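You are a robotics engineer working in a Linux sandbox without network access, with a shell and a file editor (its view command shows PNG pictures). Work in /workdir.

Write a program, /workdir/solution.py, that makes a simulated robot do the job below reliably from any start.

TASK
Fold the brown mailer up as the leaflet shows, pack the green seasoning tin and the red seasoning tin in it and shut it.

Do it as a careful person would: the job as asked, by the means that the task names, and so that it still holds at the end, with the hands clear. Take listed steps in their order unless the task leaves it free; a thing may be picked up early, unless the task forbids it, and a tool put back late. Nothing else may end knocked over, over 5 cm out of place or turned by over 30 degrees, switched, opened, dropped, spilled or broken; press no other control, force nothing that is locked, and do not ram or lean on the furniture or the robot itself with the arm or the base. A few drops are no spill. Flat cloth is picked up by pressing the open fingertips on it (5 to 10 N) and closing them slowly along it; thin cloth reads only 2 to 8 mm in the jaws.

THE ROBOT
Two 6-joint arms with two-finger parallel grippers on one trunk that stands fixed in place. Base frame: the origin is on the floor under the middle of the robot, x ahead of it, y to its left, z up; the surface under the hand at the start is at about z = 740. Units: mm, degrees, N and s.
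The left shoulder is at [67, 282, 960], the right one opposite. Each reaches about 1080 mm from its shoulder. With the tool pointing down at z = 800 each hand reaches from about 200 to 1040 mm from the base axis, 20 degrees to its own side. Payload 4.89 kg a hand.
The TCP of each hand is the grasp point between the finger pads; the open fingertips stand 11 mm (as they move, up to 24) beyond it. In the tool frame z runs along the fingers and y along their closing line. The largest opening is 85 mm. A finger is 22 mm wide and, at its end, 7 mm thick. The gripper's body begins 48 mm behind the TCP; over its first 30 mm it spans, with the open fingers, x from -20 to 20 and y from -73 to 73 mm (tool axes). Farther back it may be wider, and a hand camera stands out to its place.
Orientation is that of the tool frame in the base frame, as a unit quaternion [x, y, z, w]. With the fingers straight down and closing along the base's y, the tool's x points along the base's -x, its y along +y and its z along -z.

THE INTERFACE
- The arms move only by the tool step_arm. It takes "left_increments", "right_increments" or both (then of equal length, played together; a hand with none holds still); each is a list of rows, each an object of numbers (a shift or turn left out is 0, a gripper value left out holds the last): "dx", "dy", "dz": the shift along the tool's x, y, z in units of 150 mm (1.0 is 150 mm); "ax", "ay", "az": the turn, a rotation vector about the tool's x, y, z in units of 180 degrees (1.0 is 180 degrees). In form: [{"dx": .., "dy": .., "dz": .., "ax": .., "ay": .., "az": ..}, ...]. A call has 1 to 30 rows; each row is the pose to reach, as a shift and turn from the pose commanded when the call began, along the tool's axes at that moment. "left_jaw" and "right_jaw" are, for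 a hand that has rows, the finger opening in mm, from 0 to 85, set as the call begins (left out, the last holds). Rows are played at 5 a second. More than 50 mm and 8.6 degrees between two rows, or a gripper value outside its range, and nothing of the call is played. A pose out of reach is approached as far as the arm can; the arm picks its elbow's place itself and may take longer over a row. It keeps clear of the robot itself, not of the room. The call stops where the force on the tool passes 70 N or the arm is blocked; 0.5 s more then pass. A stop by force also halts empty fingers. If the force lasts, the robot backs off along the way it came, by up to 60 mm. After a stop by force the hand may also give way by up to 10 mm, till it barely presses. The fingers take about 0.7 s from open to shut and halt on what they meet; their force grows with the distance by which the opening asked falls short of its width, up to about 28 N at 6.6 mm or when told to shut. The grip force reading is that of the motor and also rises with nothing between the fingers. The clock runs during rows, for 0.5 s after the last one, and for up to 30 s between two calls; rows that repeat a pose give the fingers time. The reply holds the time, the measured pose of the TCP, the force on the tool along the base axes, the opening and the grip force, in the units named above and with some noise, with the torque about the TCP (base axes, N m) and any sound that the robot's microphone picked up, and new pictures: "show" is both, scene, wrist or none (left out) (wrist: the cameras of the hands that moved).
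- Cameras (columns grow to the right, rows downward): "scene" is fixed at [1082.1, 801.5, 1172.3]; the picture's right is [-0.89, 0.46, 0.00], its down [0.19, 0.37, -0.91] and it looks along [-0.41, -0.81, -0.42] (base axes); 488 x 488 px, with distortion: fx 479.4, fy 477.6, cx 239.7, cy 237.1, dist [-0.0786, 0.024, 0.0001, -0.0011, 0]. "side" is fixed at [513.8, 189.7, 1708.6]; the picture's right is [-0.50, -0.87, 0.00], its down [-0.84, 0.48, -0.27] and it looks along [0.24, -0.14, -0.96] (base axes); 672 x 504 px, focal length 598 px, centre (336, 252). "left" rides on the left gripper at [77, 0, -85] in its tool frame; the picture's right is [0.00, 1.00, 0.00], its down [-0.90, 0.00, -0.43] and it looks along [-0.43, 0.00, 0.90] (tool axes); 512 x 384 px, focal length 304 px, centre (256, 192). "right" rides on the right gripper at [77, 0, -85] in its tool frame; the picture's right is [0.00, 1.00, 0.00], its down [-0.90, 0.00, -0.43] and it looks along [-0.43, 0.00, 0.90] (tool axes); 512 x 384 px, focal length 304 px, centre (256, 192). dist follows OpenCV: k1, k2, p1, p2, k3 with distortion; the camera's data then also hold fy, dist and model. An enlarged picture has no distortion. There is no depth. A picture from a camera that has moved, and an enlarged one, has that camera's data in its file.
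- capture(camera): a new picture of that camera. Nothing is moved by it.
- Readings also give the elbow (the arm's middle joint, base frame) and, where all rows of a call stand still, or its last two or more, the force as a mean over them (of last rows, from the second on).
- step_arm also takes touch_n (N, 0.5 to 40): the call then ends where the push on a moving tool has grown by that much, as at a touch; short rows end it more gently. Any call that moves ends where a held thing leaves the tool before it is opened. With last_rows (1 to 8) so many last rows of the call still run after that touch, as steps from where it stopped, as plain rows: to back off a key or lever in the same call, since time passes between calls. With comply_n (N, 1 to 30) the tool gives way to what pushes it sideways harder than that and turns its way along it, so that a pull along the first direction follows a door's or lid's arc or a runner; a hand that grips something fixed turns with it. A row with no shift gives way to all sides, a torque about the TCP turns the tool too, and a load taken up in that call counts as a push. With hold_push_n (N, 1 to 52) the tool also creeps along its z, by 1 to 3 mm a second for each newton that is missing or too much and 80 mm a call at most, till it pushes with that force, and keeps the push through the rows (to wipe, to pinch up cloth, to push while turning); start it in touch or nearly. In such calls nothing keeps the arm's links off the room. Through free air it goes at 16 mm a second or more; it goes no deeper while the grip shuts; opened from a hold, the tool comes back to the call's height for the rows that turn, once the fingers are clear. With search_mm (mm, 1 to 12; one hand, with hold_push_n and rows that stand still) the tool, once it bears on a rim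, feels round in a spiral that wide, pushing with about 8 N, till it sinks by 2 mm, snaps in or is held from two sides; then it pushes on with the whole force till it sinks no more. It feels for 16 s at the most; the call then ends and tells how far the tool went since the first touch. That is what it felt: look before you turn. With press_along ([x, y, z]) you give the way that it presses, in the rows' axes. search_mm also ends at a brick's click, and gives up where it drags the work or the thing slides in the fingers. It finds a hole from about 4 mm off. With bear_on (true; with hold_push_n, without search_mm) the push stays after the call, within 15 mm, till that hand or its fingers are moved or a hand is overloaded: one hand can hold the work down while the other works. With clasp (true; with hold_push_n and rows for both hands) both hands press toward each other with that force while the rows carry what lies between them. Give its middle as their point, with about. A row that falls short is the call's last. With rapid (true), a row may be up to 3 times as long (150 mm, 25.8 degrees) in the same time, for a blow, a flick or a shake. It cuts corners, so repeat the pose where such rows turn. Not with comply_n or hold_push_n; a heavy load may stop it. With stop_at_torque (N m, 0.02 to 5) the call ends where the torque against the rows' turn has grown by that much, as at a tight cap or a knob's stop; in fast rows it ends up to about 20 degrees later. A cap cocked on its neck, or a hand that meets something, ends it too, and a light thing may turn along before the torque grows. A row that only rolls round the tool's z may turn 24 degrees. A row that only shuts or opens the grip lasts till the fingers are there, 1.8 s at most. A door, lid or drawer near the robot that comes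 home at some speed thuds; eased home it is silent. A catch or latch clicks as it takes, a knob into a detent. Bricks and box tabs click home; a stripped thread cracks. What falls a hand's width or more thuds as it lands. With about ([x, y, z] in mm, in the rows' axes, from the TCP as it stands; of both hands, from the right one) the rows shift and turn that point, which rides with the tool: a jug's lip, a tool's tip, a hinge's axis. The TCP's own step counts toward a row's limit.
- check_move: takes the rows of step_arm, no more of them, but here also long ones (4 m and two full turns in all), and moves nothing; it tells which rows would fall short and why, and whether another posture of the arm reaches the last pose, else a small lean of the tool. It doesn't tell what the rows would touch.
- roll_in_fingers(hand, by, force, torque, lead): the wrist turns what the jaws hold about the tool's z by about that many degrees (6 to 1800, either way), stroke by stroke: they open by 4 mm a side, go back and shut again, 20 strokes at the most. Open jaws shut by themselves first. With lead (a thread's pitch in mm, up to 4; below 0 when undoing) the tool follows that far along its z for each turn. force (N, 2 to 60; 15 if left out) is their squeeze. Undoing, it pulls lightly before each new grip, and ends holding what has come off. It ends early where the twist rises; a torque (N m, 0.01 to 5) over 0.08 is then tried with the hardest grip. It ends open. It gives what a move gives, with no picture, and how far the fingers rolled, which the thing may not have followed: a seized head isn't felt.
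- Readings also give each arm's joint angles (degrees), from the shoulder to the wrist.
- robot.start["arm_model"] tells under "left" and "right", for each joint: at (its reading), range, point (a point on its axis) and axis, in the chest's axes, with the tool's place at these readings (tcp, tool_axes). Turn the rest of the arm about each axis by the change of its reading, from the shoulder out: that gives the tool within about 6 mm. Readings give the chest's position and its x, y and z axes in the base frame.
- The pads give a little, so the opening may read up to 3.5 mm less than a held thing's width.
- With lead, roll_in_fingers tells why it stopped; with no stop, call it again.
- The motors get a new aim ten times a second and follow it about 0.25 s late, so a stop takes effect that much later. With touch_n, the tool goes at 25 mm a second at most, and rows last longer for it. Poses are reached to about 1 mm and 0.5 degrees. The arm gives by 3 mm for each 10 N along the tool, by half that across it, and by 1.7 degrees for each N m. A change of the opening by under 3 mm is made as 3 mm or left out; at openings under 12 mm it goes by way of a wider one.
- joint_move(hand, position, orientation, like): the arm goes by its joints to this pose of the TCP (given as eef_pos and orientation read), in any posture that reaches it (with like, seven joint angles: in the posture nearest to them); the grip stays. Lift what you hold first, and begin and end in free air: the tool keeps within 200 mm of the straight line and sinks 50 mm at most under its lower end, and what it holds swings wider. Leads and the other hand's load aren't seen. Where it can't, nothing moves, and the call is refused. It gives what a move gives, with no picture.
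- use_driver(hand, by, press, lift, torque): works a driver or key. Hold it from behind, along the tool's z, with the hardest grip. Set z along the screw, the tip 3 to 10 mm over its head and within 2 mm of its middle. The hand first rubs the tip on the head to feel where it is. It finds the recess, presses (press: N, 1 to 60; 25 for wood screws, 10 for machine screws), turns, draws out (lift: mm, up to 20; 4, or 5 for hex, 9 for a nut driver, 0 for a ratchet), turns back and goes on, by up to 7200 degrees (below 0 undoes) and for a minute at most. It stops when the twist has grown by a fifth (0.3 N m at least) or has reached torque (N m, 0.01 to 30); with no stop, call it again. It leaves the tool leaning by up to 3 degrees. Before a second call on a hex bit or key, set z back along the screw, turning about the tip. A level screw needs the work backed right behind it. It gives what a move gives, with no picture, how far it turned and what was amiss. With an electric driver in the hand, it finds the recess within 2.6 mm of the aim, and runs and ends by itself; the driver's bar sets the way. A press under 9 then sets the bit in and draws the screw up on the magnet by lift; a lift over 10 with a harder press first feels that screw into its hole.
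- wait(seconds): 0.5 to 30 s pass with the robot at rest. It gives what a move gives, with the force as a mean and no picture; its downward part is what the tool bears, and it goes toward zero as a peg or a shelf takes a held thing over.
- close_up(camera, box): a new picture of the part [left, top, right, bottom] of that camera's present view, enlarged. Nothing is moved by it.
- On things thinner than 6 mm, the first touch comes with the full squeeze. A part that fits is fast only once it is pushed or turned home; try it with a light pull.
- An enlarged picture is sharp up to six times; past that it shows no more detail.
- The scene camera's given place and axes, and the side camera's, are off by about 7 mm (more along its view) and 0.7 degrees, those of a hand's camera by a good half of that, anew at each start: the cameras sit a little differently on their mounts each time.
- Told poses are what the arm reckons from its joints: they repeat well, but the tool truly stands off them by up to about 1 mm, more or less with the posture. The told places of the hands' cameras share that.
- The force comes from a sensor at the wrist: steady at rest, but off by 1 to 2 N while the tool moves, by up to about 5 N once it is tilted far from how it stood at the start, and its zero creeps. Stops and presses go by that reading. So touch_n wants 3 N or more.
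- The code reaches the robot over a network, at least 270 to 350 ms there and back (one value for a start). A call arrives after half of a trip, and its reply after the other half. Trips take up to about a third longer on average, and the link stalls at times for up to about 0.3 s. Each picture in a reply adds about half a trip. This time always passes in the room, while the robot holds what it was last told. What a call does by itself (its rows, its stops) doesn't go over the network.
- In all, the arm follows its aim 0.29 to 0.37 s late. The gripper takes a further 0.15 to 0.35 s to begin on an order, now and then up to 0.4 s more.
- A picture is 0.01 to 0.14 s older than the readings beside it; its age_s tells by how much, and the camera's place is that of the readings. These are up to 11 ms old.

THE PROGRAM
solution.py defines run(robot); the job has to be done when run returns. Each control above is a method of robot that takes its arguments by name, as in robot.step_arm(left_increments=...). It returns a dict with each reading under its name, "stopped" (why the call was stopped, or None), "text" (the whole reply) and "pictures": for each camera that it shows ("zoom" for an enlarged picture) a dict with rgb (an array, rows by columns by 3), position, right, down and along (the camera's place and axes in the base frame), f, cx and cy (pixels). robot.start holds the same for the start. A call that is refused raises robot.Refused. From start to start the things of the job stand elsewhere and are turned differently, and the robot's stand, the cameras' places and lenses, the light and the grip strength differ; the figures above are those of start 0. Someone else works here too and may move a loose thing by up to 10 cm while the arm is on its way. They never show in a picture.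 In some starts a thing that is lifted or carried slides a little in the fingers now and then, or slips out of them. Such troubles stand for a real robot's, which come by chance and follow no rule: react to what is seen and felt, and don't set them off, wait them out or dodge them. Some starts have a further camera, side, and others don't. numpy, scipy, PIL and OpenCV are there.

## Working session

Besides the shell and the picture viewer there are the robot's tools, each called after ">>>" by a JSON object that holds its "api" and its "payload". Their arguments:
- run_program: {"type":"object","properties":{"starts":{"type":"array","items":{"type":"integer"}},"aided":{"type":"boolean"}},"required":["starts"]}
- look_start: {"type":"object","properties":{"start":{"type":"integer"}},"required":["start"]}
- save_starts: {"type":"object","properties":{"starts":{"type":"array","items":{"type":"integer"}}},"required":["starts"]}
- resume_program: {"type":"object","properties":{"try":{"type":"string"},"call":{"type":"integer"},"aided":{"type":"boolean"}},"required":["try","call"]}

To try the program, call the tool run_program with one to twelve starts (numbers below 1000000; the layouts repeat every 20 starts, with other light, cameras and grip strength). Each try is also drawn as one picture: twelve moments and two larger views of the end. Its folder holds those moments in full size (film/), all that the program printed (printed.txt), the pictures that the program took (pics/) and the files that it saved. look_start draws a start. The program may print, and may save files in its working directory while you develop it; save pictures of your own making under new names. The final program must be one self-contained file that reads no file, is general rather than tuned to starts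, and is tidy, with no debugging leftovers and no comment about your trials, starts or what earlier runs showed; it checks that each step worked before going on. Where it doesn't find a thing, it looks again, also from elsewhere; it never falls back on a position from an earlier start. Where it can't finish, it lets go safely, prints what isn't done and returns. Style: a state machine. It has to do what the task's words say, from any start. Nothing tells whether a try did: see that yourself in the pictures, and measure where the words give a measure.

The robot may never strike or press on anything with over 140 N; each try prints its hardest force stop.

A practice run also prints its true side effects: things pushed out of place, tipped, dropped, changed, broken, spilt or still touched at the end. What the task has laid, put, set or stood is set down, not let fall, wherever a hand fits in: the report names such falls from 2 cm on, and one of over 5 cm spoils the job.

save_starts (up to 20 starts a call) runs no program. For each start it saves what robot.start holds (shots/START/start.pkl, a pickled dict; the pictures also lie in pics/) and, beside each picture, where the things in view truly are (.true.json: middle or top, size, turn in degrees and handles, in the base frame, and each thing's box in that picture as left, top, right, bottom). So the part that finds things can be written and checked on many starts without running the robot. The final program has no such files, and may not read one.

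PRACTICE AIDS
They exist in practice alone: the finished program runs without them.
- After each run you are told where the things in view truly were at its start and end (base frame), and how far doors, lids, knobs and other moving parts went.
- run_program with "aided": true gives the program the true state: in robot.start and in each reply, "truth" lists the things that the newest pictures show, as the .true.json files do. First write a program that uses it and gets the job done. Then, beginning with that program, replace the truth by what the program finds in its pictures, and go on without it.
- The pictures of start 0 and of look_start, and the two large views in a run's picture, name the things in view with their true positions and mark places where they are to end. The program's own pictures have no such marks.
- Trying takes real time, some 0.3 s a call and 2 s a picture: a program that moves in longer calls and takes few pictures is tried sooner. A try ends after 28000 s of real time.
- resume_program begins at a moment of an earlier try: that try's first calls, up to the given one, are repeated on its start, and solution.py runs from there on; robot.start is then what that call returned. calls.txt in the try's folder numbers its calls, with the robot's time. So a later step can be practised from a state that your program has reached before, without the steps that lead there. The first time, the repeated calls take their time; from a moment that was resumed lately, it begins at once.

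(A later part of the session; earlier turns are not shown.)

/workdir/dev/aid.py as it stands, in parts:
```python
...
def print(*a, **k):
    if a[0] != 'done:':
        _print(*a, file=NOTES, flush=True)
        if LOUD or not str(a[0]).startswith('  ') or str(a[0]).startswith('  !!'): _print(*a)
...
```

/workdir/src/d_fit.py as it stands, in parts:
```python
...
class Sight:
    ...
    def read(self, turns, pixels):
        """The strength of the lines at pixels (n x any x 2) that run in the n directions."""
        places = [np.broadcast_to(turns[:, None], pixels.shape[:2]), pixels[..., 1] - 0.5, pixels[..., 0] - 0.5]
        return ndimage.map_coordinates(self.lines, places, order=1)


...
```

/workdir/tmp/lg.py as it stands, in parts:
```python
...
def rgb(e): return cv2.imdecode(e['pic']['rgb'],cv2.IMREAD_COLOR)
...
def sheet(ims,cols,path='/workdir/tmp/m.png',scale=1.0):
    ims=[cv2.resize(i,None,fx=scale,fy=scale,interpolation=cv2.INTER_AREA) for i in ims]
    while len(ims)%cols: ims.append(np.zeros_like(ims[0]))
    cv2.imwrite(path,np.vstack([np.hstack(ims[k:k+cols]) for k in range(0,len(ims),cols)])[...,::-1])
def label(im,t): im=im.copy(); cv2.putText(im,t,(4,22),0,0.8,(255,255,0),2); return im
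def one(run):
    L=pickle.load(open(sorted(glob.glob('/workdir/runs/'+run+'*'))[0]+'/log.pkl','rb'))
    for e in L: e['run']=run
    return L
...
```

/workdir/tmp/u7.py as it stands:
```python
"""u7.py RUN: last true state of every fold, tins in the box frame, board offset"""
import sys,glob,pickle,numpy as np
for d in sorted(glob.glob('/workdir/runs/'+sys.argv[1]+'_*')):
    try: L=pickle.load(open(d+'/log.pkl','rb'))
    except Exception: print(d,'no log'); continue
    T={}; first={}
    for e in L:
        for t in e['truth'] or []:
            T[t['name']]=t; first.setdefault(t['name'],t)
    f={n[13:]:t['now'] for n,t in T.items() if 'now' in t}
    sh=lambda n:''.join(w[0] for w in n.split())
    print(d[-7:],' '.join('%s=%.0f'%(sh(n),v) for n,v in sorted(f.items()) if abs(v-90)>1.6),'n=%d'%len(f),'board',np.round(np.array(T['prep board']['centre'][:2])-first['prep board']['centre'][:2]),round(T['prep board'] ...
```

>>> {"api": "resume_program", "payload": {"try": "085_start23", "call": 571, "aided": true}}

```text
start 23: the program ran to its end; ended at 2581 s after 235 calls; force stops 0; side effects: none; picture: runs/088_start23/film.png
truly, at the start (base frame, mm): brown mailer middle [361.0, 694.0, 741.0], turned -97.0 degrees; seasoning tin middle [381.0, 298.0, 756.0], turned 31.0 degrees; brown mailer inside top [365.0, 693.0, 743.0], turned -97.0 degrees; seasoning tin middle [330.0, 384.0, 756.0], turned 31.0 degrees; brown mailer right inner wall middle [337.0, 501.0, 741.0], turned to 0.0 degrees (shut 90.0, open 0.0); brown mailer right wall top middle [341.0, 535.0, 741.0], turned to 0.0 degrees (shut 90.0, open 0.0); brown mailer right outer wall middle [346.0, 570.0, 741.0], turned to -0.0 degrees (shut 90.0, open 0.0);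 brown mailer right back ear middle [430.0, 571.0, 741.0], turned to 0.0 degrees (shut 90.0, open 0.0); prep board middle [356.0, 341.0, 743.0], turned 31.0 degrees; brown mailer right front ear middle [263.0, 591.0, 741.0], turned to -0.0 degrees (shut 90.0, open 0.0); brown mailer right lid wing middle [516.0, 569.0, 741.0], turned to 0.0 degrees (shut 90.0, open 0.0); brown mailer back wall middle [446.0, 684.0, 741.0], turned to -0.0 degrees (shut 90.0, open 0.0); brown mailer front wall middle [276.0, 704.0, 741.0], turned to 0.0 degrees (shut 90.0, open 0.0); brown mailer lid middle [529.0, 673.0, 741.0], turned to -0.0 degrees (shut 90.0, open 0.0); brown mailer tuck flap middle [608.0, 664.0, 741.0], turned to -0.0 degrees (shut 90.0, open 0.0); brown mailer left back ear middle [458.0, 797.0, 741.0], turned to 0.0 degrees (shut 90.0, open 0.0)
truly, at the end (base frame, mm): brown mailer middle [551.0, 230.0, 741.0], turned -65.0 degrees; seasoning tin middle [570.0, 199.0, 752.0], turned -155.0 degrees; brown mailer inside top [555.0, 232.0, 743.0], turned -65.0 degrees; seasoning tin middle [546.0, 252.0, 752.0], turned -154.0 degrees; brown mailer left wall top middle [513.0, 312.0, 804.0], turned to 93.4 degrees (shut 90.0, open 0.0); prep board middle [356.0, 340.0, 743.0], turned 31.0 degrees
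truly, parts that move: brown mailer right inner wall turns from 90 (shut) to 0 (open) degrees: 0 at the start, 0 to 85.9 on the way, 85.9 at the end; brown mailer right wall top turns from 90 (shut) to 0 (open) degrees: 0 at the start, 0 to 94.7 on the way, 93.4 at the end; brown mailer right outer wall turns from 90 (shut) to 0 (open) degrees: -0 at the start, -0 to 90.4 on the way, 89.6 at the end; brown mailer right back ear turns from 90 (shut) to 0 (open) degrees: 0 at the start, 0 to 89.5 on the way, 89.5 at the end; brown mailer right front ear turns from 90 (shut) to 0 (open) degrees: -0 at the start, -0 to 89.5 on the way, 89.5 at the end; brown mailer right lid wing turns from 90 (shut) to 0 (open) degrees: 0 at the start, 0 to 120.2 on the way, 98.4 at the end; brown mailer back wall turns from 90 (shut) to 0 (open) degrees: -0 at the start, -0 to 91.2 on the way, 91 at the end; brown mailer front wall turns from 90 (shut) to 0 (open) degrees: 0 at the start, 0 to 89.8 on the way, 89.3 at the end
  !! 599 stopped in row 4 (left hand): the held thing left the tool; the comman
trouble (pack the green tin): the left hand was stopped: stopped in row 4 (left hand): the held thing left the tool; the commanded pose is now the measured one
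trouble (pack the green tin): practice drop at 0
trouble (pack the green tin): practice drop at 2
  !! 691 stopped in row 4 (left hand): the held thing left the tool; the comman
trouble (pack the red tin): the left hand was stopped: stopped in row 4 (left hand): the held thing left the tool; the commanded pose is now the measured one
trouble (pack the red tin): practice drop at 3
```

```bash
cd /workdir && cut -c1-230 runs/088_start23/notes.txt; python3 tmp/u7.py 088; cat > /tmp/a.py <<'EOF'
exec(open('/workdir/tmp/lg.py').read())
L=one('088_start23')
ims=[label(rgb(e),str(e['call'])+e['what']) for e in L if e['what'] in('held_tin','tin')]
print(len(ims)); sheet(ims[:24],6,scale=0.45)
EOF
python3 /tmp/a.py
```

```text
  pick green in box frame [-45.2 141.6  47. ] [(array([ 38.1, 195.5, 107.3]), 756), (array([-56.5, 166. , 107.3]), 756)]
  !! 599 stopped in row 4 (left hand): the held thing left the tool; the comman
  #599 84s 547,200,-76 fr=90 tu=69 ba=90 li=-19 be+=90 be-=90 fe+=90 fe-=90 i+=86 t+=94 o+=90 i-=86 t-=94 o-=90 w-=101 w+=99
trouble (pack the green tin): the left hand was stopped: stopped in row 4 (left hand): the held thing left the tool; the commanded pose is now the measured one
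  pick green in box frame [  30.   195.9 -155.4] [(array([ 30.5, 199.4, 114.4]), 756), (array([-56.8, 166. , 107.4]), 756)]
    626 mailer q0.84 
    626 held_tin q2.24 [ 1.2 -1.3 -1.3  0.3  0.2 -0. ]
    628 ['heard: thud']
  #630 183s 549,200,-76 
trouble (pack the green tin): practice drop at 0
  pick green in box frame [   1.9 -115.3    2.7] [(array([   0.5, -113.1,  -87.6]), 749), (array([-57.5, 162.2, 107.4]), 756)]
    647 mailer q0.86 
    647 held_tin q2.26 [ 1.6  1.6 -2.1  0.1  0.4  0.2]
  #651 238s 549,199,-76 
trouble (pack the green tin): practice drop at 2
  pick green in box frame [-0.5 -6.6 -1.5] [(array([  0.2,  -2.8, -91.5]), 752), (array([-57.9, 162.3, 107.5]), 756)]
    661 tin q0.85 
    665 mailer q0.87 
    665 held_tin q2.26 [ 1.5  3.  -2.2 -0.2  0.5 -0.3]
  #673 307s 550,200,-76 
  pick red in box frame [-92.5 250.3  47.2] [(array([ 35.3,   2.4, -89.5]), 752), (array([-58. , 162.5, 107.5]), 756)]
    682 tin q0.91 
  !! 691 stopped in row 4 (left hand): the held thing left the tool; the comman
  #691 353s 550,200,-76 
trouble (pack the red tin): the left hand was stopped: stopped in row 4 (left hand): the held thing left the tool; the commanded pose is now the measured one
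  pick red in box frame [ -61.7  161.2 -167.6] [(array([ 35.9,   5.7, -89.7]), 752), (array([-62.5, 163.5, 102.3]), 756)]
    709 mailer q0.88 
    709 held_tin q2.08 [ 1.1 -2.6 -1.   0.   0.3 -0.6]
  #713 416s 549,199,-76 
trouble (pack the red tin): practice drop at 3
  #723 438s 550,200,-76 
    729 mailer q1.39  prior off 89 
    772 mailer q1.51 li=92(89) tu=110(91)
    774 mailer2 q1.53 li=90(89) tu=112(91)
  #774 682s 549,229,-65 tu=112 li=90
  #804 790s 549,229,-65 
start23 liw=86 llw=99 lwt=93 riw=86 rlw=98 rwt=93 n=15 board [-367.   88.] 0
26
```

View /workdir/tmp/m.png

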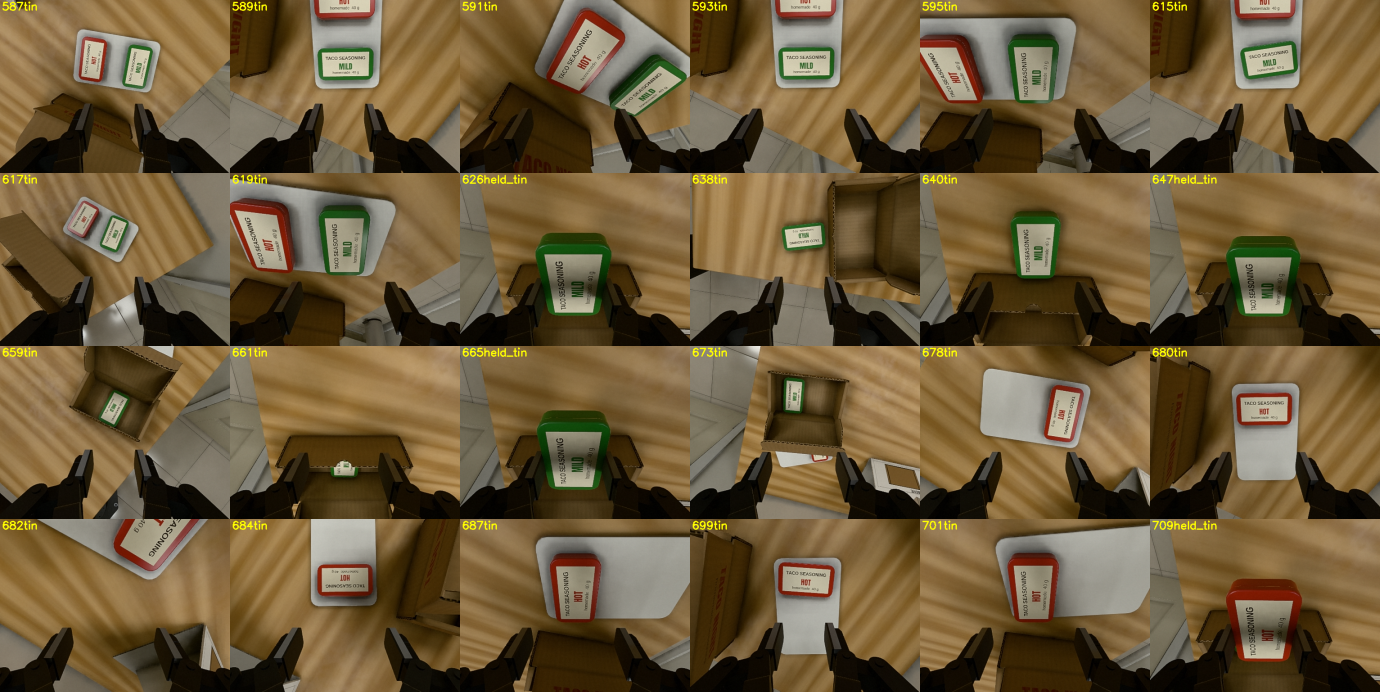

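```bash
cd /workdir && ls && wc -l src/*.py && cat src/h_job.py
```

```text
dev
mk.py
mk.sh
pics
runs
shots
solution.py
src
start0
tmp
tools_montage.py
v.py
   139 src/a_geom.py
   325 src/b_arm.py
    85 src/c_mailer.py
   181 src/d_eyes.py
   231 src/d_fit.py
   175 src/e_ways.py
   280 src/f_plan.py
   168 src/g_look.py
   753 src/h_job.py
  2337 total


# ---------------------------------------------------------------- the job

MOVED = 12.0  # a thing that is seen this far off has moved
FAIR = 0.8  # a thing that is seen less plainly than this is not seen


class Job:
    """The state machine. A state does its step, checks it, and raises Trouble if it has to be tried again."""

    TRIES = 6

    def __init__(self, robot):
        self.rig = Rig(robot)
        self.eyes = Eyes(self.rig)
        self.planner = self.table = self.box = self.board = self.home = self.parking = self.stations = None
        self.folds, self.outcomes, self.firm, self.locked = {}, [], set(), []
        self.tins, self.beds, self.slots = {}, {}, {}
        self.stage = self.holding = self.held = self.carried = None
        self.last_try = False
        self.states = [
            ("survey the table", self.survey),
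            ("move the board aside", self.park_board),
            ("calibrate the cameras on the blank", self.calibrate),
            ("crease the front wall", partial(self.crease, "crease front", "front")),
            ("crease the tuck flap", partial(self.crease, "crease tuck", "tuck")),
            ("fold the back wall up", self.fold_back),
            ("fold the front wall up", self.fold_front),
            ("fold the first back ear in", partial(self.fold_ear, "first ears", 1)),
            ("fold the first front ear in", partial(self.fold_ear, "first ears", -1)),
            ("stand the walls upright", self.straighten_walls),
            ("crease the first side", partial(self.crease, "first side", "side")),
            ("roll the first side over", partial(self.roll_side, "first side")),
            ("fold the second back ear in", partial(self.fold_ear, "second ears", 1)),
            ("fold the second front ear in", partial(self.fold_ear, "second ears", -1)),
            ("crease the second side", partial(self.crease, "second side", "side")),
            ("roll the second side over", partial(self.roll_side, "second side")),
            ("fold one wing in", partial(self.fold_wing, "second wing")),
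            ("fold the other wing in", partial(self.fold_wing, "first wing")),
            ("fold the tuck flap", self.fold_tuck),
            ("pack the green tin", partial(self.pack, "green")),
            ("pack the red tin", partial(self.pack, "red")),
            ("shut the lid", self.shut),
            ("put the board back", self.return_board)]

    def run(self):
        state, tries = 0, 0
        while state < len(self.states):
            name, action = self.states[state]
            self.last_try = tries == self.TRIES - 1
            try:
                if tries:
                    self.recover()
                action()
                print("done:", name)
                state, tries = state + 1, 0
            except Trouble as trouble:
                print(f"trouble ({name}): {trouble}")
                tries += 1
                if tries == self.TRIES:
                    self.give_up(state)
                    break
                if isinstance(trouble, NoWay) and self.stage:
                    self.stations.update(self.planner.replan(self.stations, self.stage, spot_of(self.box)))
        self.clear_hands()

    def recover(self):
        """After trouble: draw back a hand that is at the work, and see what has become of the mailer."""
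        rig = self.rig
        for hand in set(HANDS) - rig.busy:
            if np.linalg.norm(rig.force(hand)) > 12:
                rig.move(hand, shift(12 * unit(rig.force(hand))) @ rig.aim[hand])
                rig.aim[hand] = rig.pose(hand)
            if not self.carried and rig.clearance(hand, rig.joints(hand), rig.opening(hand), self.blocks())[0] < 0:
                rig.jaw(hand, max(rig.opening(hand), 28))
                rig.move(hand, rig.aim[hand] @ shift(0, 0, -70), step=15)
        if self.stations:
            self.put_tin_back()
            self.see_mailer()

    def give_up(self, state):
        undone = [name for name, _ in self.states[state:]]
        try:
            self.recover()
        except Trouble as trouble:
            print("trouble (let go):", trouble)
        if self.home is not None and len(undone) > 1:
            try:
                self.return_board()
                undone.pop()
            except Trouble as trouble:
                print("trouble (put the board back):", trouble)
        print("NOT DONE:", "; ".join(undone))

    def clear_hands(self):
        try:
            self.release()
            for hand in HANDS:
                self.rig.rest(hand, self.blocks())
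        except Trouble as trouble:
            print("NOT DONE: take the hands away:", trouble)

    # ------------------------------------------------ what is where

    def blocks(self, mailer=True, board=True):
        blocks = list(self.planner.blocks) if self.planner else []
        if mailer and self.box is not None:
            blocks += panel_blocks(self.box, self.folds)
        if board and self.board is not None:
            blocks.append(board_block(self.board))
        return blocks

    def find(self, name, hands, points, measure, wish, coming=None, glance=False, tried=()):
        """Look from one place after another, till a thing is plainly where it was thought to be or two views agree.

        `measure` notes what a picture shows, and returns how far off the thing was and how plainly it is seen.
        A glance is a first picture from where the hand stands.
        """
        hands, tried, doubt = [hand for hand in hands if hand not in self.rig.busy], list(tried), 0
        for attempt in range(7):
            try:
                if glance and not attempt:
                    picture = self.eyes.capture(hands[0])
                else:
                    picture = self.eyes.look(hands, points(), wish, self.blocks(), tried, coming)
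            except NoWay:
                continue
            moved, plain = measure(picture, doubt)
            if moved < MOVED and plain > (FAIR if attempt or glance else 1):
                return picture
            doubt += plain < FAIR
        raise Trouble(f"the {name} is not found")

    def see_mailer(self, hands=HANDS, side=0, height=1.0, **options):
        """Returns how far the mailer is from where it was thought to be. Folds that changed are seen from two sides."""
        before, points, pictures = self.box, outline_of(self.folds), []
        wishes = [vec(0.15 * side, -0.45, height)]
        if self.outcomes:
            changing = np.vstack([outline_of({**self.folds, **outcome}, outcome) for outcome in self.outcomes])
            points = np.vstack([points[::2], changing[np.linspace(0, len(changing) - 1, len(points)).astype(int)]])
            wishes.append(vec(0.85 * (side or 1), 0.15, height))
        for wish in wishes:
            pictures.append(self.find("mailer", hands, lambda: place(self.box, points),
                                      partial(self.measure_mailer, earlier=pictures), self.box[:3, :3] @ wish,
                                      tried=[picture.camera[:3, 3] for picture in pictures], **options))
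        self.outcomes = []
        return offset(before, self.box)

    def measure_mailer(self, picture, doubt, earlier=()):
        box, plain, folds = self.eyes.mailer([picture, *earlier], self.box, self.folds, self.outcomes, self.firm, doubt)
        moved = offset(box, self.box)
        if plain > FAIR:
            self.box = box
            self.folds.update(folds)
        return moved, plain

    def fold(self, name):
        return self.folds.get(name, 0.0)

    def expect(self, *outcomes):
        """The folds are about to change to one of some outcomes, likely to the first, or else not at all."""
        before = {name: self.fold(name) for outcome in outcomes for name in outcome if name not in self.firm}
        self.outcomes = [{name: outcome.get(name, before[name]) for name in before} for outcome in (*outcomes, {})]
        self.folds.update(self.outcomes[0])

    def see_board(self, hands=HANDS, **options):
        """Returns how far the board is from where it was thought to be."""
        def measure(picture, doubt):
            board, plain = self.eyes.board(picture, lying(self.board), doubt)
            moved = offset(board, lying(self.board))
            if plain > FAIR:
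                self.board = alike(spot_of(board), self.board)
            return moved, plain

        before = lying(self.board)
        self.find("board", hands, lambda: place(lying(self.board), BOARD_OUTLINE * 1.5), measure, Z, **options)
        return offset(before, lying(self.board))

    def see_tin(self, colour, hands, **options):
        """Returns how far a tin is from where it was thought to be."""
        def measure(picture, doubt):
            tin, plain = self.eyes.tin(picture, colour, self.tins[colour], doubt)
            moved = offset(tin, self.tins[colour])
            if plain > FAIR:
                self.tins[colour] = self.resting(tin)
            return moved, plain

        before = self.tins.setdefault(colour, lying(self.board, TABLE + BOARD[2]))
        wish = self.box[:3, :3] @ vec(0, -0.25, 1) if self.in_box(before) else Z
        self.find(f"{colour} tin", hands, lambda: place(self.tins[colour], TIN_OUTLINE * 3), measure, wish, **options)
        return offset(before, self.tins[colour])

    def in_box(self, tin):
        return (abs(spot_of(inverse(self.box) @ tin)[:2]) < (85, 50)).all()

    def resting(self, tin):
        """A tin's pose, level and at the height of what is under it."""
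        on_board = (abs(spot_of(inverse(lying(self.board)) @ tin)[:2]) < BOARD[:2] / 2).all()
        return lying(spot_of(tin), TABLE + (BOARD[2] if on_board else CARD if self.in_box(tin) else 0))

    def survey(self):
        self.table, leaflet, blank, self.board = self.eyes.layout()
        self.rig.table, self.planner = self.table, Planner(self.rig, self.table, leaflet)
        self.box = lying(blank)
        self.see_mailer()
        self.see_board()
        self.parking, self.stations = self.planner.plan(spot_of(self.box), self.board)

    def calibrate(self):
        """Both cameras look at the blank from all sides, which tells how they sit on their mounts."""
        self.bring_mailer("crease front")
        pictures = []
        for hand, bearing in itertools.product(HANDS, (0, 90, 180, 270)):
            points = place(self.box, outline_of(self.folds))
            picture = self.eyes.look([hand], points, vec(cos(bearing), sin(bearing), 1.8), self.blocks(), [])
            moved, plain = self.measure_mailer(picture, 0)
            if plain > FAIR:
                pictures.append(picture)
                if moved > 2.5 * MOVED:
                    raise Trouble("the blank was moved")
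        if min(sum(picture.hand == hand for picture in pictures) for hand in HANDS) < 3:
            raise Trouble("the blank is not plainly seen")
        self.box = self.eyes.calibrate(pictures, self.box)

    # ------------------------------------------------ moving things over the table

    def next_leg(self, way, grips, opening, blocks, longest):
        """The hand and the grip that take a thing farthest along a way, and that part of the way."""
        lengths = np.cumsum(np.linalg.norm(np.diff(way, axis=0, prepend=way[:1]) * (1, 1, 3), axis=1))
        way, best = way[:max(2, np.searchsorted(lengths, longest))], None
        for hand, grip in itertools.product(HANDS, grips):
            poses = np.concatenate([lying(way[:1]) @ grip @ shift(0, 0, -90), lying(way) @ grip])
            room, joints, _, _ = self.planner.reach(hand, poses, blocks, opening)
            count = np.cumprod((room > 8) & (abs(np.diff(joints[:, 5], prepend=joints[0, 5])) < 90)).sum() - 1
            merit = count + min(room[:count + 1].min(), 40) / 50 if count > 1 else 0
            if merit and (best is None or merit > best[0]):
                best = (merit, hand, grip, way[:count])
        if best is None:
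            raise NoWay("neither hand can move the thing on")
        return best[1:]

    def drag(self, hand, grip, opening, leg, gains, force, see):
        """Press on a thing and draw it along, unless it has moved. The fingers slip, and go farther by the gains."""
        rig, slip = self.rig, (np.asarray(gains) - 1) * (leg - leg[0])
        poses = lying(leg + slip - slip[-1] / 2) @ grip
        rig.transfer(hand, shift(95 * Z) @ poses[0], self.blocks(), jaw=opening)
        if see([hand], glance=True) > MOVED:
            return False
        rig.fly(hand, shift(95 * Z) @ poses[0], self.blocks())
        rig.ease(hand, shift(10 * Z) @ poses[0])
        if not rig.touch(hand, 18, force=4):
            raise Trouble("the fingers met nothing to drag")
        poses[:, 2, 3] = rig.aim[hand][2, 3]
        stop = rig.push(hand, np.concatenate([[rig.aim[hand]] * 3, poses[1:]]), force, -Z, step=15, angle=3)
        rig.move(hand, shift(95 * Z) @ rig.aim[hand])
        rig.aim[hand] = rig.pose(hand)
        if stop:
            raise Trouble(f"the drag was stopped: {stop}")
        return True

    def move_board(self, goal):
        self.release()
        for _ in range(8):
            if np.linalg.norm(self.board[:2] - goal[:2]) < 12 and abs(wrap(2 * (self.board[2] - goal[2]))) < 14:
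                return
            blocks = self.blocks(board=False)
            way = self.planner.slide(BOARD_OUTLINE, self.board, alike(goal, self.board), blocks)
            if way is None:
                raise Trouble("there is no free way for the board")
            hand, grip, leg = self.next_leg(way, [BOARD_PRESS, HALF_TURN @ BOARD_PRESS], 70, blocks, 700)
            if self.drag(hand, grip, 70, leg, 1.0, 12, self.see_board):
                self.home = leg[0] if self.home is None else self.home
                self.board = leg[-1]
                self.see_board([hand])
        raise Trouble("the board does not get to its place")

    def park_board(self):
        self.move_board(self.parking)

    def return_board(self):
        self.stage = None
        self.release()
        self.see_board()
        self.move_board(self.home)

    def wall_hold(self, wall):
        return "high wall" if self.fold(("wing", wall)) > 45 else "low wall"

    def carry(self, hand, grip, leg):
        """Take the box along by a finished side wall."""
        rig, wall = self.rig, 1 if grip[0, 3] > 0 else -1
        self.hold(self.wall_hold(wall), hand, -wall, bear=False)
        rig.rest(other(hand), self.blocks())
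        rig.unload(hand)
        start, rig.load[hand] = rig.aim[hand], np.zeros((1, 4))
        stop = rig.move(hand, shift(2 * Z) @ lying(leg[1:]) @ inverse(self.box) @ start, step=15, angle=4)
< truncated lines 322-475 >
...g.go(hand, at(UNDER_LID[:2]))
            rig.go(hand, at(UNDER_LID[2:]), step=5)
            rig.go(hand, at(LID_OVER), step=20)
            rig.go(hand, at(LID_OVER[-2:2:-1] + [on_wall(1, 58, 45)]), step=25)
        rig.go(hand, at(on_wall(1, 62, 8)))
        self.overfold(hand, at, 1)
        rig.go(hand, at(on_wall(1, 72, 35)))
        self.see_mailer([hand], side)
        if self.fold("back") < 82:
            raise Trouble("the back wall does not stay upright")

    def fold_front(self):
        rig = self.rig
        hand, side, at = self.prepare("front")
        flat = self.fold("front") < 45
        rig.transfer(hand, at(shift(25 * Z) @ UNDER_FRONT[0] if flat else shift(40 * Z) @ on_wall(-1, 62, 25)),
                     self.blocks(), jaw=20)
        self.expect({"front": 90, ("front ear", 1): -15, ("front ear", -1): -15}, {"front": 55})
        if flat:
            rig.go(hand, at(UNDER_FRONT[:2]))
            rig.go(hand, at(UNDER_FRONT[2:]), step=5)
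            rig.go(hand, at([on_wall(-1, angle) for angle in (50, 60, 72)]))
        else:
            rig.go(hand, at(on_wall(-1, 62, 25)))
        self.overfold(hand, at, -1)
        rig.go_by(hand, 60 * Z)
        self.see_mailer([hand], side)
        if self.fold("front") < 82:
            raise Trouble("the front wall does not stay upright")

    def fold_ear(self, stage, end):
        rig = self.rig
        hand, side, at = self.prepare(stage)
        wall, ear = ("back", ("back ear", side)) if end > 0 else ("front", ("front ear", side))
        entry, *way = ear_way(end, np.clip(self.fold(wall) - 2, 80, 92))
        rig.transfer(hand, at(entry), self.blocks(), jaw=0)
        self.expect({ear: 90, wall: 78}, {ear: 90})
        rig.go(hand, at(way[0]))
        rig.go(hand, at(way[1:] + way[-1:]), step=12, angle=7)
        rig.wait(12)
        rig.go(hand, at(way[-2:5:-1] + [shift(15, 0, 60) @ way[6]]), step=15)
        self.see_mailer([hand], side)
        if self.fold(ear) < 75:
            raise Trouble("the ear does not stay in")

    def straighten_walls(self):
        """The side wall only fits over the ears if the front and back walls stand upright."""
        hand, side, at = self.prepare("first side")
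        rig, leaning = self.rig, {wall: 89 for wall in ("front", "back") if self.fold(wall) < 88}
        if "front" in leaning:
            way = [flank((55, y, 40), Y, 0, 15) for y in (-85, -52)]
            rig.transfer(hand, shift(60 * Z) @ at(way[0]), self.blocks(), jaw=0)
            rig.go(hand, at([way[0], way[1], way[1], way[0]]), step=8)
            rig.go_by(hand, 60 * Z)
        if "back" in leaning:
            up = vec(cos(35) * sin(45), sin(35) * sin(45), cos(45))
            way = [tool((78, y, 35), -up, np.cross(np.cross(up, Z), -up)) for y in (90, 63)]
            rig.transfer(hand, at(shift(80, 5, 20) @ way[0]), self.blocks(), jaw=0)
            rig.go(hand, at(way[0]))
            rig.go(hand, at([way[1], way[1], way[0]]), step=8)
            rig.go(hand, at(shift(80, 5, 20) @ way[0]))
        if leaning:
            self.expect(leaning)
            self.see_mailer([hand], side)
            if min(map(self.fold, leaning)) < 83:
                raise Trouble("a wall still leans outward")

    def squeeze_side(self, hand, at):
        """Pinch the double wall shut, which brings its tabs over the slots. Tells whether it did.

        The tabs may jam on the floor on their way; lifting in the grip frees them.
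        """
        rig = self.rig
        for _ in range(3):
            rig.go(hand, [at(SQUEEZE)] * 6, jaw=7)
            if rig.opening(hand) > 12:
                rig.go(hand, [at(shift(10 * Z) @ SQUEEZE)] * 4, step=2)
            if rig.opening(hand) < 12:
                rig.move(hand, at(SQUEEZE), step=2)
                return True
            rig.go(hand, [rig.aim[hand]] * 3 + [at(SQUEEZE)], step=4, jaw=28)
        return False

    def roll_side(self, stage):
        """Raise the side flap, roll it over the ears, and press its tabs into the floor's slots."""
        rig = self.rig
        hand, side, at = self.prepare(stage)
        chain = [(name, side) for name in ("outer", "top", "inner")]
        flat = self.fold(chain[0]) < 30
        rig.transfer(hand, at(shift(30 * Z) @ SIDE_UP[0] if flat else shift(70, 0, 50) @ ROLL[3][0]), self.blocks(),
                     jaw=20 if flat else ROLL[3][1])
        self.expect(*(dict(zip(chain, angles)) for angles in ((90, 93, 86), (89, 76, 95), (52, 35, 70))))
        if flat:
            rig.go(hand, at(SIDE_UP[0]))
            rig.go(hand, at(SIDE_UP[1:6]), step=5)
            rig.go(hand, at(SIDE_UP[6:]), step=12)
        else:
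            rig.go(hand, at(shift(70, 0, 8) @ ROLL[3][0]))
        for pose, opening in ROLL if flat else ROLL[3:]:
            rig.go(hand, [at(pose)] * 2, step=8, angle=7, jaw=opening)
        squeezed = self.squeeze_side(hand, at)
        if squeezed:
            rig.push(hand, [rig.aim[hand]] * 16, 48, -Z)
            rig.push(hand, [rig.aim[hand]] * 12, 30, -Z, jaw=20)
        rig.go(hand, rig.aim[hand] @ shift(0, 0, -110))
        rig.aim[hand] = rig.pose(hand)
        self.see_mailer([hand], side)
        home = rig.clicks >= 2 or abs(sum(map(self.fold, chain)) - 270) < 12
        if not (squeezed and home and abs(self.fold(chain[0]) - 90) < 8):
            raise Trouble("the side wall is not locked")
        rig.clicks = 0
        self.locked.append(side)
        fixed = {"front": 89.5, "back": 90, ("front ear", side): 90, ("back ear", side): 90}
        fixed.update(zip(chain, (89.6, 93.5, 86)))
        self.folds.update(fixed)
        self.firm.update(fixed)

    def fold_wing(self, stage):
        rig = self.rig
        hand, side, at = self.prepare(stage)
        entry, *way = wing_way(self.fold("back") + self.fold("lid") - 90)
        rig.transfer(hand, at(entry), self.blocks(), jaw=0)
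        self.expect({("wing", side): 98, "lid": self.fold("lid")})
        rig.go(hand, at(way[0]))
        rig.go(hand, at(way[1:] + way[-1:]), step=12, angle=7)
        rig.wait(12)
        rig.go(hand, at(way[-2:3:-1] + [shift(15, -50, 30) @ way[4]]), step=15)
        self.see_mailer([hand], side)
        if self.fold(("wing", side)) < 88:
            raise Trouble("the wing does not stay in")

    def fold_tuck(self):
        rig = self.rig
        hand, side, at = self.prepare("tuck")
        lid, tuck = self.fold("back") + self.fold("lid") - 90, self.fold("tuck")
        rig.transfer(hand, at(on_tuck(lid, tuck, 30) @ shift(0, 0, -55)), self.blocks(), jaw=40)
        self.expect({"lid": -18, "tuck": 69})
        rig.go(hand, at(on_tuck(lid, tuck, 30)), step=15)
        rig.go(hand, [at(on_tuck(lid, tuck))] * 6, jaw=0)
        if rig.opening(hand) > 1.5:
            rig.go(hand, at([on_tuck(*step) for step in TUCK_OVER if step[1] > tuck + 10]), step=12, angle=5)
            rig.wait(12)
            rig.go(hand, at([on_tuck(-40, 110), on_tuck(-25, 80)]), step=12, angle=5)
        rig.jaw(hand, 40, rows=3)
        rig.go(hand, rig.aim[hand] @ shift(0, 0, -70))
        self.see_mailer([hand], side)
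        if self.fold("tuck") < 60 or self.fold("lid") > -11:
            raise Trouble("the tuck flap does not stay folded, with the lid leaning back")

    # ------------------------------------------------ packing and shutting

    def way_to_tin(self, colour, hand):
        """The poses that lead a hand down to a tin, which it takes by its long sides."""
        tin = self.tins[colour]
        if self.in_box(tin):
            x, y, yaw = alike(spot_of(inverse(self.box) @ tin), vec(0, 0, 0))
            return self.box @ np.array(TIN_IN + [tin_rest(x, -3 * abs(x) / SLOT, y) @ turn(Z, yaw)]) @ TIN_GRIP
        ways = np.array([[shift(z * Z) @ pose @ TIN_GRIP for z in (60, 30, 0)] for pose in (tin, tin @ HALF_TURN)])
        rooms, joints, _, _ = self.planner.reach(hand, ways, self.blocks(board=False), 76)
        roll = self.rig.arms[hand].solve(self.box @ TIN_GRIP)[0][0, 5]
        return ways[np.argmax(np.minimum(rooms.min(1), 25) - abs(joints[:, 0, 5] - roll) / 20)]

    def pick(self, colour, hand):
        rig, opening = self.rig, 66 if self.in_box(self.tins[colour]) else 76
        for _ in range(4):
            rig.transfer(hand, self.way_to_tin(colour, hand)[0], self.blocks(), jaw=opening)
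            if self.see_tin(colour, [hand], glance=True) < MOVED:
                break
        else:
            raise Trouble("the tin does not stay in one place")
        way = self.way_to_tin(colour, hand)
        self.beds.setdefault(colour, inverse(lying(self.board)) @ way[-1])
        rig.fly(hand, way[0], self.blocks())
        if rig.move(hand, way[1:], step=10, touch_n=8) is None or gap(rig.pose(hand), way[-1])[0] < 7:
            rig.jaw(hand, 40, rows=6)
        if TIN[0] - 5 < rig.opening(hand) < TIN[0] + 5:
            rig.load[hand], self.carried = TIN_LOAD, (colour, hand)
        else:
            rig.jaw(hand, opening)
        self.back_out(hand, way)
        if not self.carried:
            raise Trouble("the fingers missed the tin")

    def back_out(self, hand, way):
        """Go back up a way that leads down."""
        above = [pose for pose in way[:0:-1] if pose[2, 3] > self.rig.aim[hand][2, 3] + 3]
        self.rig.go(hand, above + [way[0]], step=15)

    def holds_tin(self):
        """Whether the tin is still in the hand. One that has slipped out is to be sought under the hand."""
        if self.carried:
            (colour, hand), rig = self.carried, self.rig
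            if not len(rig.load[hand]) or rig.opening(hand) < TIN[0] - 6:
                self.tins[colour] = self.resting(rig.pose(hand) @ inverse(TIN_GRIP))
                rig.load[hand], self.carried = NO_LOAD, None
        return self.carried is not None

    def let_tin_go(self, hand, opening):
        self.rig.load[hand], self.carried = NO_LOAD, None
        self.rig.jaw(hand, opening)

    def put_tin_back(self):
        """Lay a tin that is still in the hand where it was first taken from, where it lies flat."""
        if self.holds_tin():
            (colour, hand), rig = self.carried, self.rig
            bed = lying(self.board) @ self.beds[colour]
            rig.transfer(hand, shift(60 * Z) @ bed, self.blocks(), step=30)
            if not rig.touch(hand, 75):
                raise Trouble("the tin does not come to rest")
            self.let_tin_go(hand, 76)
            self.tins[colour] = self.resting(bed @ inverse(TIN_GRIP))
            rig.go(hand, shift(60 * Z) @ bed, step=15)

    def carry_tin(self, hand, goal):
        """A tin may slip out, so it goes low and round the box wherever the arm can take it that way."""
        rig = self.rig
        start = rig.aim[hand] @ inverse(TIN_GRIP)
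        for _ in range(4):
            way = self.planner.slide(CARRY_OUTLINE, spot_of(start), spot_of(goal), self.blocks(board=False))
            if way is not None:
                poses = lying(way, TABLE + 70) @ TIN_GRIP
                joints, room = rig.arms[hand].solve(poses)
                room = np.minimum(room, rig.clearance(hand, joints, TIN[0], self.blocks()))
                if room.min() > 2 and abs(np.diff(joints, axis=0)).max() < 90 and start[2, 3] < TABLE + 75:
                    rig.go(hand, poses[3::3], step=30)
                    break
        rig.transfer(hand, goal @ TIN_GRIP, self.blocks(), step=30)

    def put_tin_in(self, hand, way):
        """Lead the tin into the box, lower it till it rests, and take the hand out."""
        rig = self.rig
        if rig.move(hand, way[1], step=12) or rig.move(hand, way[2:], step=10, touch_n=15):
            rests = self.last_try and rig.pose(hand)[2, 3] < way[-1][2, 3] + TIN[2] + 4
        else:
            rests = rig.touch(hand, 14)
        if not (self.holds_tin() and rests):
            self.back_out(hand, way)
            raise Trouble("the tin does not come to rest where it should")
        self.let_tin_go(hand, 61)
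        rig.go(hand, [rig.aim[hand] @ shift(0, 0, -30), *way[-3::-1]], step=15)

    def packed(self, colour):
        """Whether a tin lies in the box and leaves room for the wings, the tuck flap and the other tin.

        A tin that lies askew there and cannot be taken up again is left at the last try.
        """
        corners = place(inverse(self.box) @ self.tins[colour], TIN_OUTLINE)
        middle = corners[:, 0].mean()
        neat = abs(corners[:, 0]).max() < 74 and -50 < corners[:, 1].min() < -30 and abs(middle) > 24
        if self.in_box(self.tins[colour]) and (neat or self.last_try):
            self.slots[colour] = np.copysign(SLOT, middle)
        return colour in self.slots

    def pack(self, colour):
        rig, hand = self.rig, self.stations["pack"][1]
        self.bring_mailer("pack")
        self.release()
        self.see_mailer([hand], height=1.6)
        self.see_board([hand])
        self.see_tin(colour, [hand], glance=colour not in self.tins)
        if self.packed(colour):
            return
        x = -SLOT if SLOT in self.slots.values() else SLOT
        way = np.array(TIN_IN + [tin_rest(x, 8, y=2), tin_rest(x, 6)])
        self.pick(colour, hand)
        self.carry_tin(hand, self.box @ way[0])
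        picture = self.eyes.capture(hand)
        moved, plain = self.measure_mailer(picture, 0)
        if moved > MOVED or plain < FAIR:
            raise Trouble("the box is not where it was")
        grip, plain = self.eyes.held_tin(picture, colour)
        if not self.holds_tin() or plain < FAIR:
            raise Trouble("the tin is not seen in the hand")
        if gap(grip, TIN_GRIP)[0] > 10 or gap(grip, TIN_GRIP)[1] > 8:
            raise Trouble("the tin has slid in the fingers")
        self.put_tin_in(hand, self.box @ way @ grip)
        self.tins[colour] = self.box @ shift(x, 5, CARD)
        self.see_mailer([hand], height=1.6)
        self.see_tin(colour, [hand], glance=True)
        if not self.packed(colour):
            raise Trouble("the tin does not lie in its place")

    def shut(self):
        """One fingertip brings the lid down while the other guides the tuck flap behind the front wall."""
        rig = self.rig
        hand, side, at = self.prepare("shut")
        start = shift(6 * Y) @ on_lid(min(self.fold("back") + self.fold("lid") - 96, -10), *LID_DOWN[0][1:])
        rig.transfer(hand, at(start @ shift(0, 0, -45)), self.blocks(), jaw=85)
        self.expect({"lid": 90, "tuck": 90}, {"lid": 54, "tuck": 60})
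        rig.go(hand, at(start), step=15)
        rig.go(hand, at([on_lid(*step) for step in LID_DOWN[1:]]), step=12)
        for step in TUCK_IN + LID_HOME:
            rig.go(hand, [at(on_lid(*step))] * 2, step=6, angle=5, jaw=step[3])
        rig.wait(12)
        rig.go_by(hand, 80 * Z, step=10)
        self.release()
        self.see_mailer(side=side, height=0.45)
        if self.fold("back") + self.fold("lid") < 175:
            raise Trouble("the lid is not shut")


def run(robot):
    Job(robot).run()
```

```bash
cd /workdir && sed -n 318,478p src/h_job.py
```

```text
            blocks = self.blocks(mailer=False)
            way = self.planner.slide(outline_of(self.folds), spot_of(self.box), self.stations[stage][0], blocks)
            if way is None:
                raise NoWay("there is no free way for the mailer")
            with contextlib.suppress(NoWay):
                grips = [sided(HOLDS[self.wall_hold(wall)].pose, -wall) for wall in self.locked]
                self.carry(*self.next_leg(way, grips, 20, blocks, 900))
                continue
            if self.slots:
                raise NoWay("neither hand reaches a wall of the box")
            self.release()
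            flat = self.fold("back") < 30
            grips = [turn(Z, angle) @ FLOOR_PRESS for angle in (0, 90, 180, 270)] if flat else [LEANING_PRESS]
            mover, grip, leg = self.next_leg(way, grips, 80, blocks, 230 if flat else 130)
            if self.drag(mover, grip, 80, circling(leg), gains, 15, self.see_mailer):
                self.box = lying(leg[-1])
                self.see_mailer([mover])
                asked, went = leg[-1] - leg[0], spot_of(self.box) - leg[0]
                if np.linalg.norm(asked[:2]) > 60:
                    gains[:2] = np.clip(gains[0] * (asked[:2] @ asked[:2]) / max(asked[:2] @ went[:2], 1), 1.0, 1.6)
                if abs(asked[2]) > 10:
                    gains[2] = np.clip(gains[2] / max(wrap(went[2]) / asked[2], 0.1), 1.0, 2.4)
        raise Trouble("the mailer does not get to its place")

    # ------------------------------------------------ holding the mailer

    def hold(self, name, hand, side, bear=True):
        """Have a hand hold the mailer, for work on the given side, while the other hand watches."""
        rig, hold = self.rig, HOLDS[name]
        if self.holding == (name, hand, side):
            if bear:
                self.see_mailer([other(hand)], side)
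            sunk = TABLE + hold.pose[2, 3] - rig.pose(hand)[2, 3]
            if offset(self.box, self.held) < 14 and sunk < (4 if name == "high wall" else 12):
                if bear and rig.force(hand)[2] < 0.6 * hold.force:
                    rig.bear(hand, hold.force)
                return
        self.release()
        for _ in range(4):
            entry, pose = self.box @ sided([hold.entry, hold.pose], side)
            rig.transfer(hand, entry, self.blocks(), jaw=hold.opening)
            with rig.staying(hand):
                if self.see_mailer([other(hand)], side, coming=rig.balls_at(hand, [entry, pose])) < MOVED:
                    break
        else:
            raise Trouble("the mailer does not stay in one place")
        self.holding, self.held = (name, hand, side), self.box
        rig.busy.add(hand)
        try:
            rig.ease(hand, self.box @ sided([hold.entry, hold.near], side))
            if hold.pinch:
                rig.jaw(hand, 0, rows=6)
                met = 6 < rig.opening(hand) < 13
            else:
                met = rig.touch(hand, 18) and abs(rig.pose(hand)[2, 3] - (self.box @ hold.pose)[2, 3]) < 5
            if not met:
                raise Trouble(f"the {hand} hand missed its hold")
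            if bear:
                rig.bear(hand, hold.force)
            if self.see_mailer([other(hand)], side, glance=True) > MOVED:
                raise Trouble("the mailer moved away from under the hand")
        except Trouble:
            self.release()
            raise

    def release(self):
        if self.holding:
            (name, hand, side), rig = self.holding, self.rig
            rig.rest(other(hand), self.blocks())
            self.holding = None
            rig.busy.discard(hand)
            rig.unload(hand)
            if HOLDS[name].pinch:
                rig.jaw(hand, HOLDS[name].opening)
            rig.go(hand, self.held @ sided([HOLDS[name].near, HOLDS[name].entry], side), step=25)

    def prepare(self, stage):
        """Get a stage ready. Returns the working hand, its side, and a function that places its ways."""
        _, hand, side, _ = self.stations[stage]
        for _ in range(2):
            self.bring_mailer(stage)
            self.hold(STAGES[stage].hold_name, other(hand), side)
            if self.in_place(stage):
                break
        return hand, side, lambda poses: self.box @ sided(poses, side)

    # ------------------------------------------------ folding

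    def crease(self, stage, name):
        """Catch a free edge of the flat card and push it up, so that it stays off the table."""
        rig, edge = self.rig, EDGES[name]
        hand, side, at = self.prepare(stage)
        if self.edge_height(name, side) < 9:
            rig.transfer(hand, at(edge.at(0, 8, 40)), self.blocks(), jaw=20)
            if name == "side":
                self.expect({("inner", side): 22}, {("top", side): 16, ("inner", side): 4})
            else:
                self.expect({name: 17})
            rig.go(hand, at(edge.at(0, 8, 6)))
            if not rig.touch(hand, 14):
                raise Trouble("the fingers did not find the table")
            height = rig.pose(hand)[2, 3] - tip_reach(20) - TABLE + 0.7
            rig.go(hand, [at(edge.at(0, 7, height))] * 2)
            inward = -self.box[:3, :3] @ (edge.out * (side, 1, 1))
            rig.push(hand, [rig.aim[hand]] * 7, edge.force, inward)
            angles = list(np.linspace(0, edge.angle, int(edge.angle * edge.length / 171) + 1)[1:]) + [edge.angle]
            stroke = at([edge.at(angle) for angle in angles]) @ inverse(at(edge.at(0))) @ rig.aim[hand]
            rig.push(hand, stroke, edge.force, inward)
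            rig.go(hand, at([edge.at(edge.angle, 8), edge.at(0, 12, 0.7 * edge.length * sin(edge.angle))]), step=8)
            rig.go_by(hand, 30 * Z)
            self.see_mailer([hand], side)
        if self.edge_height(name, side) < 9:
            raise Trouble("the edge still lies on the table")

    def edge_height(self, name, side):
        edge = EDGES[name]
        tip = (edge.hinge + edge.out * edge.length) * (side, 1, 0)
        return place(panel_poses(self.folds)[("inner", side) if name == "side" else name], tip)[2]

    def overfold(self, hand, at, end):
        """Creases spring back, so a wall is held well past upright for a while."""
        rig = self.rig
        rig.go(hand, at([on_wall(end, angle) for angle in [*np.linspace(82, 156, 8), 156, 156]]), step=12)
        rig.wait(14)
        rig.go(hand, at([on_wall(end, angle) for angle in np.linspace(150, 72, 7)] + [on_wall(end, 72, 12)]), step=12)

    def fold_back(self):
        rig = self.rig
        hand, side, at = self.prepare("back")
        flat = self.fold("back") < 50
        rig.transfer(hand, at(shift(25 * Z) @ UNDER_LID[0] if flat else on_wall(1, 58, 45)), self.blocks(), jaw=20)
        self.expect({"back": 90, "lid": 2, "tuck": 19, ("back ear", 1): -15, ("back ear", -1): -15}, {"back": 68})
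        if flat:
            rig.go(hand, at(UNDER_LID[:2]))
            rig.go(hand, at(UNDER_LID[2:]), step=5)
            rig.go(hand, at(LID_OVER), step=20)
            rig.go(hand, at(LID_OVER[-2:2:-1] + [on_wall(1, 58, 45)]), step=25)
        rig.go(hand, at(on_wall(1, 62, 8)))
        self.overfold(hand, at, 1)
        rig.go(hand, at(on_wall(1, 72, 35)))
        self.see_mailer([hand], side)
        if self.fold("back") < 82:
            raise Trouble("the back wall does not stay upright")

    def fold_front(self):
        rig = self.rig
        hand, side, at = self.prepare("front")
        flat = self.fold("front") < 45
        rig.transfer(hand, at(shift(25 * Z) @ UNDER_FRONT[0] if flat else shift(40 * Z) @ on_wall(-1, 62, 25)),
                     self.blocks(), jaw=20)
        self.expect({"front": 90, ("front ear", 1): -15, ("front ear", -1): -15}, {"front": 55})
        if flat:
            rig.go(hand, at(UNDER_FRONT[:2]))
            rig.go(hand, at(UNDER_FRONT[2:]), step=5)
            rig.go(hand, at([on_wall(-1, angle) for angle in (50, 60, 72)]))
        else:
            rig.go(hand, at(on_wall(-1, 62, 25)))
        self.overfold(hand, at, -1)
        rig.go_by(hand, 60 * Z)
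        self.see_mailer([hand], side)
        if self.fold("front") < 82:
```

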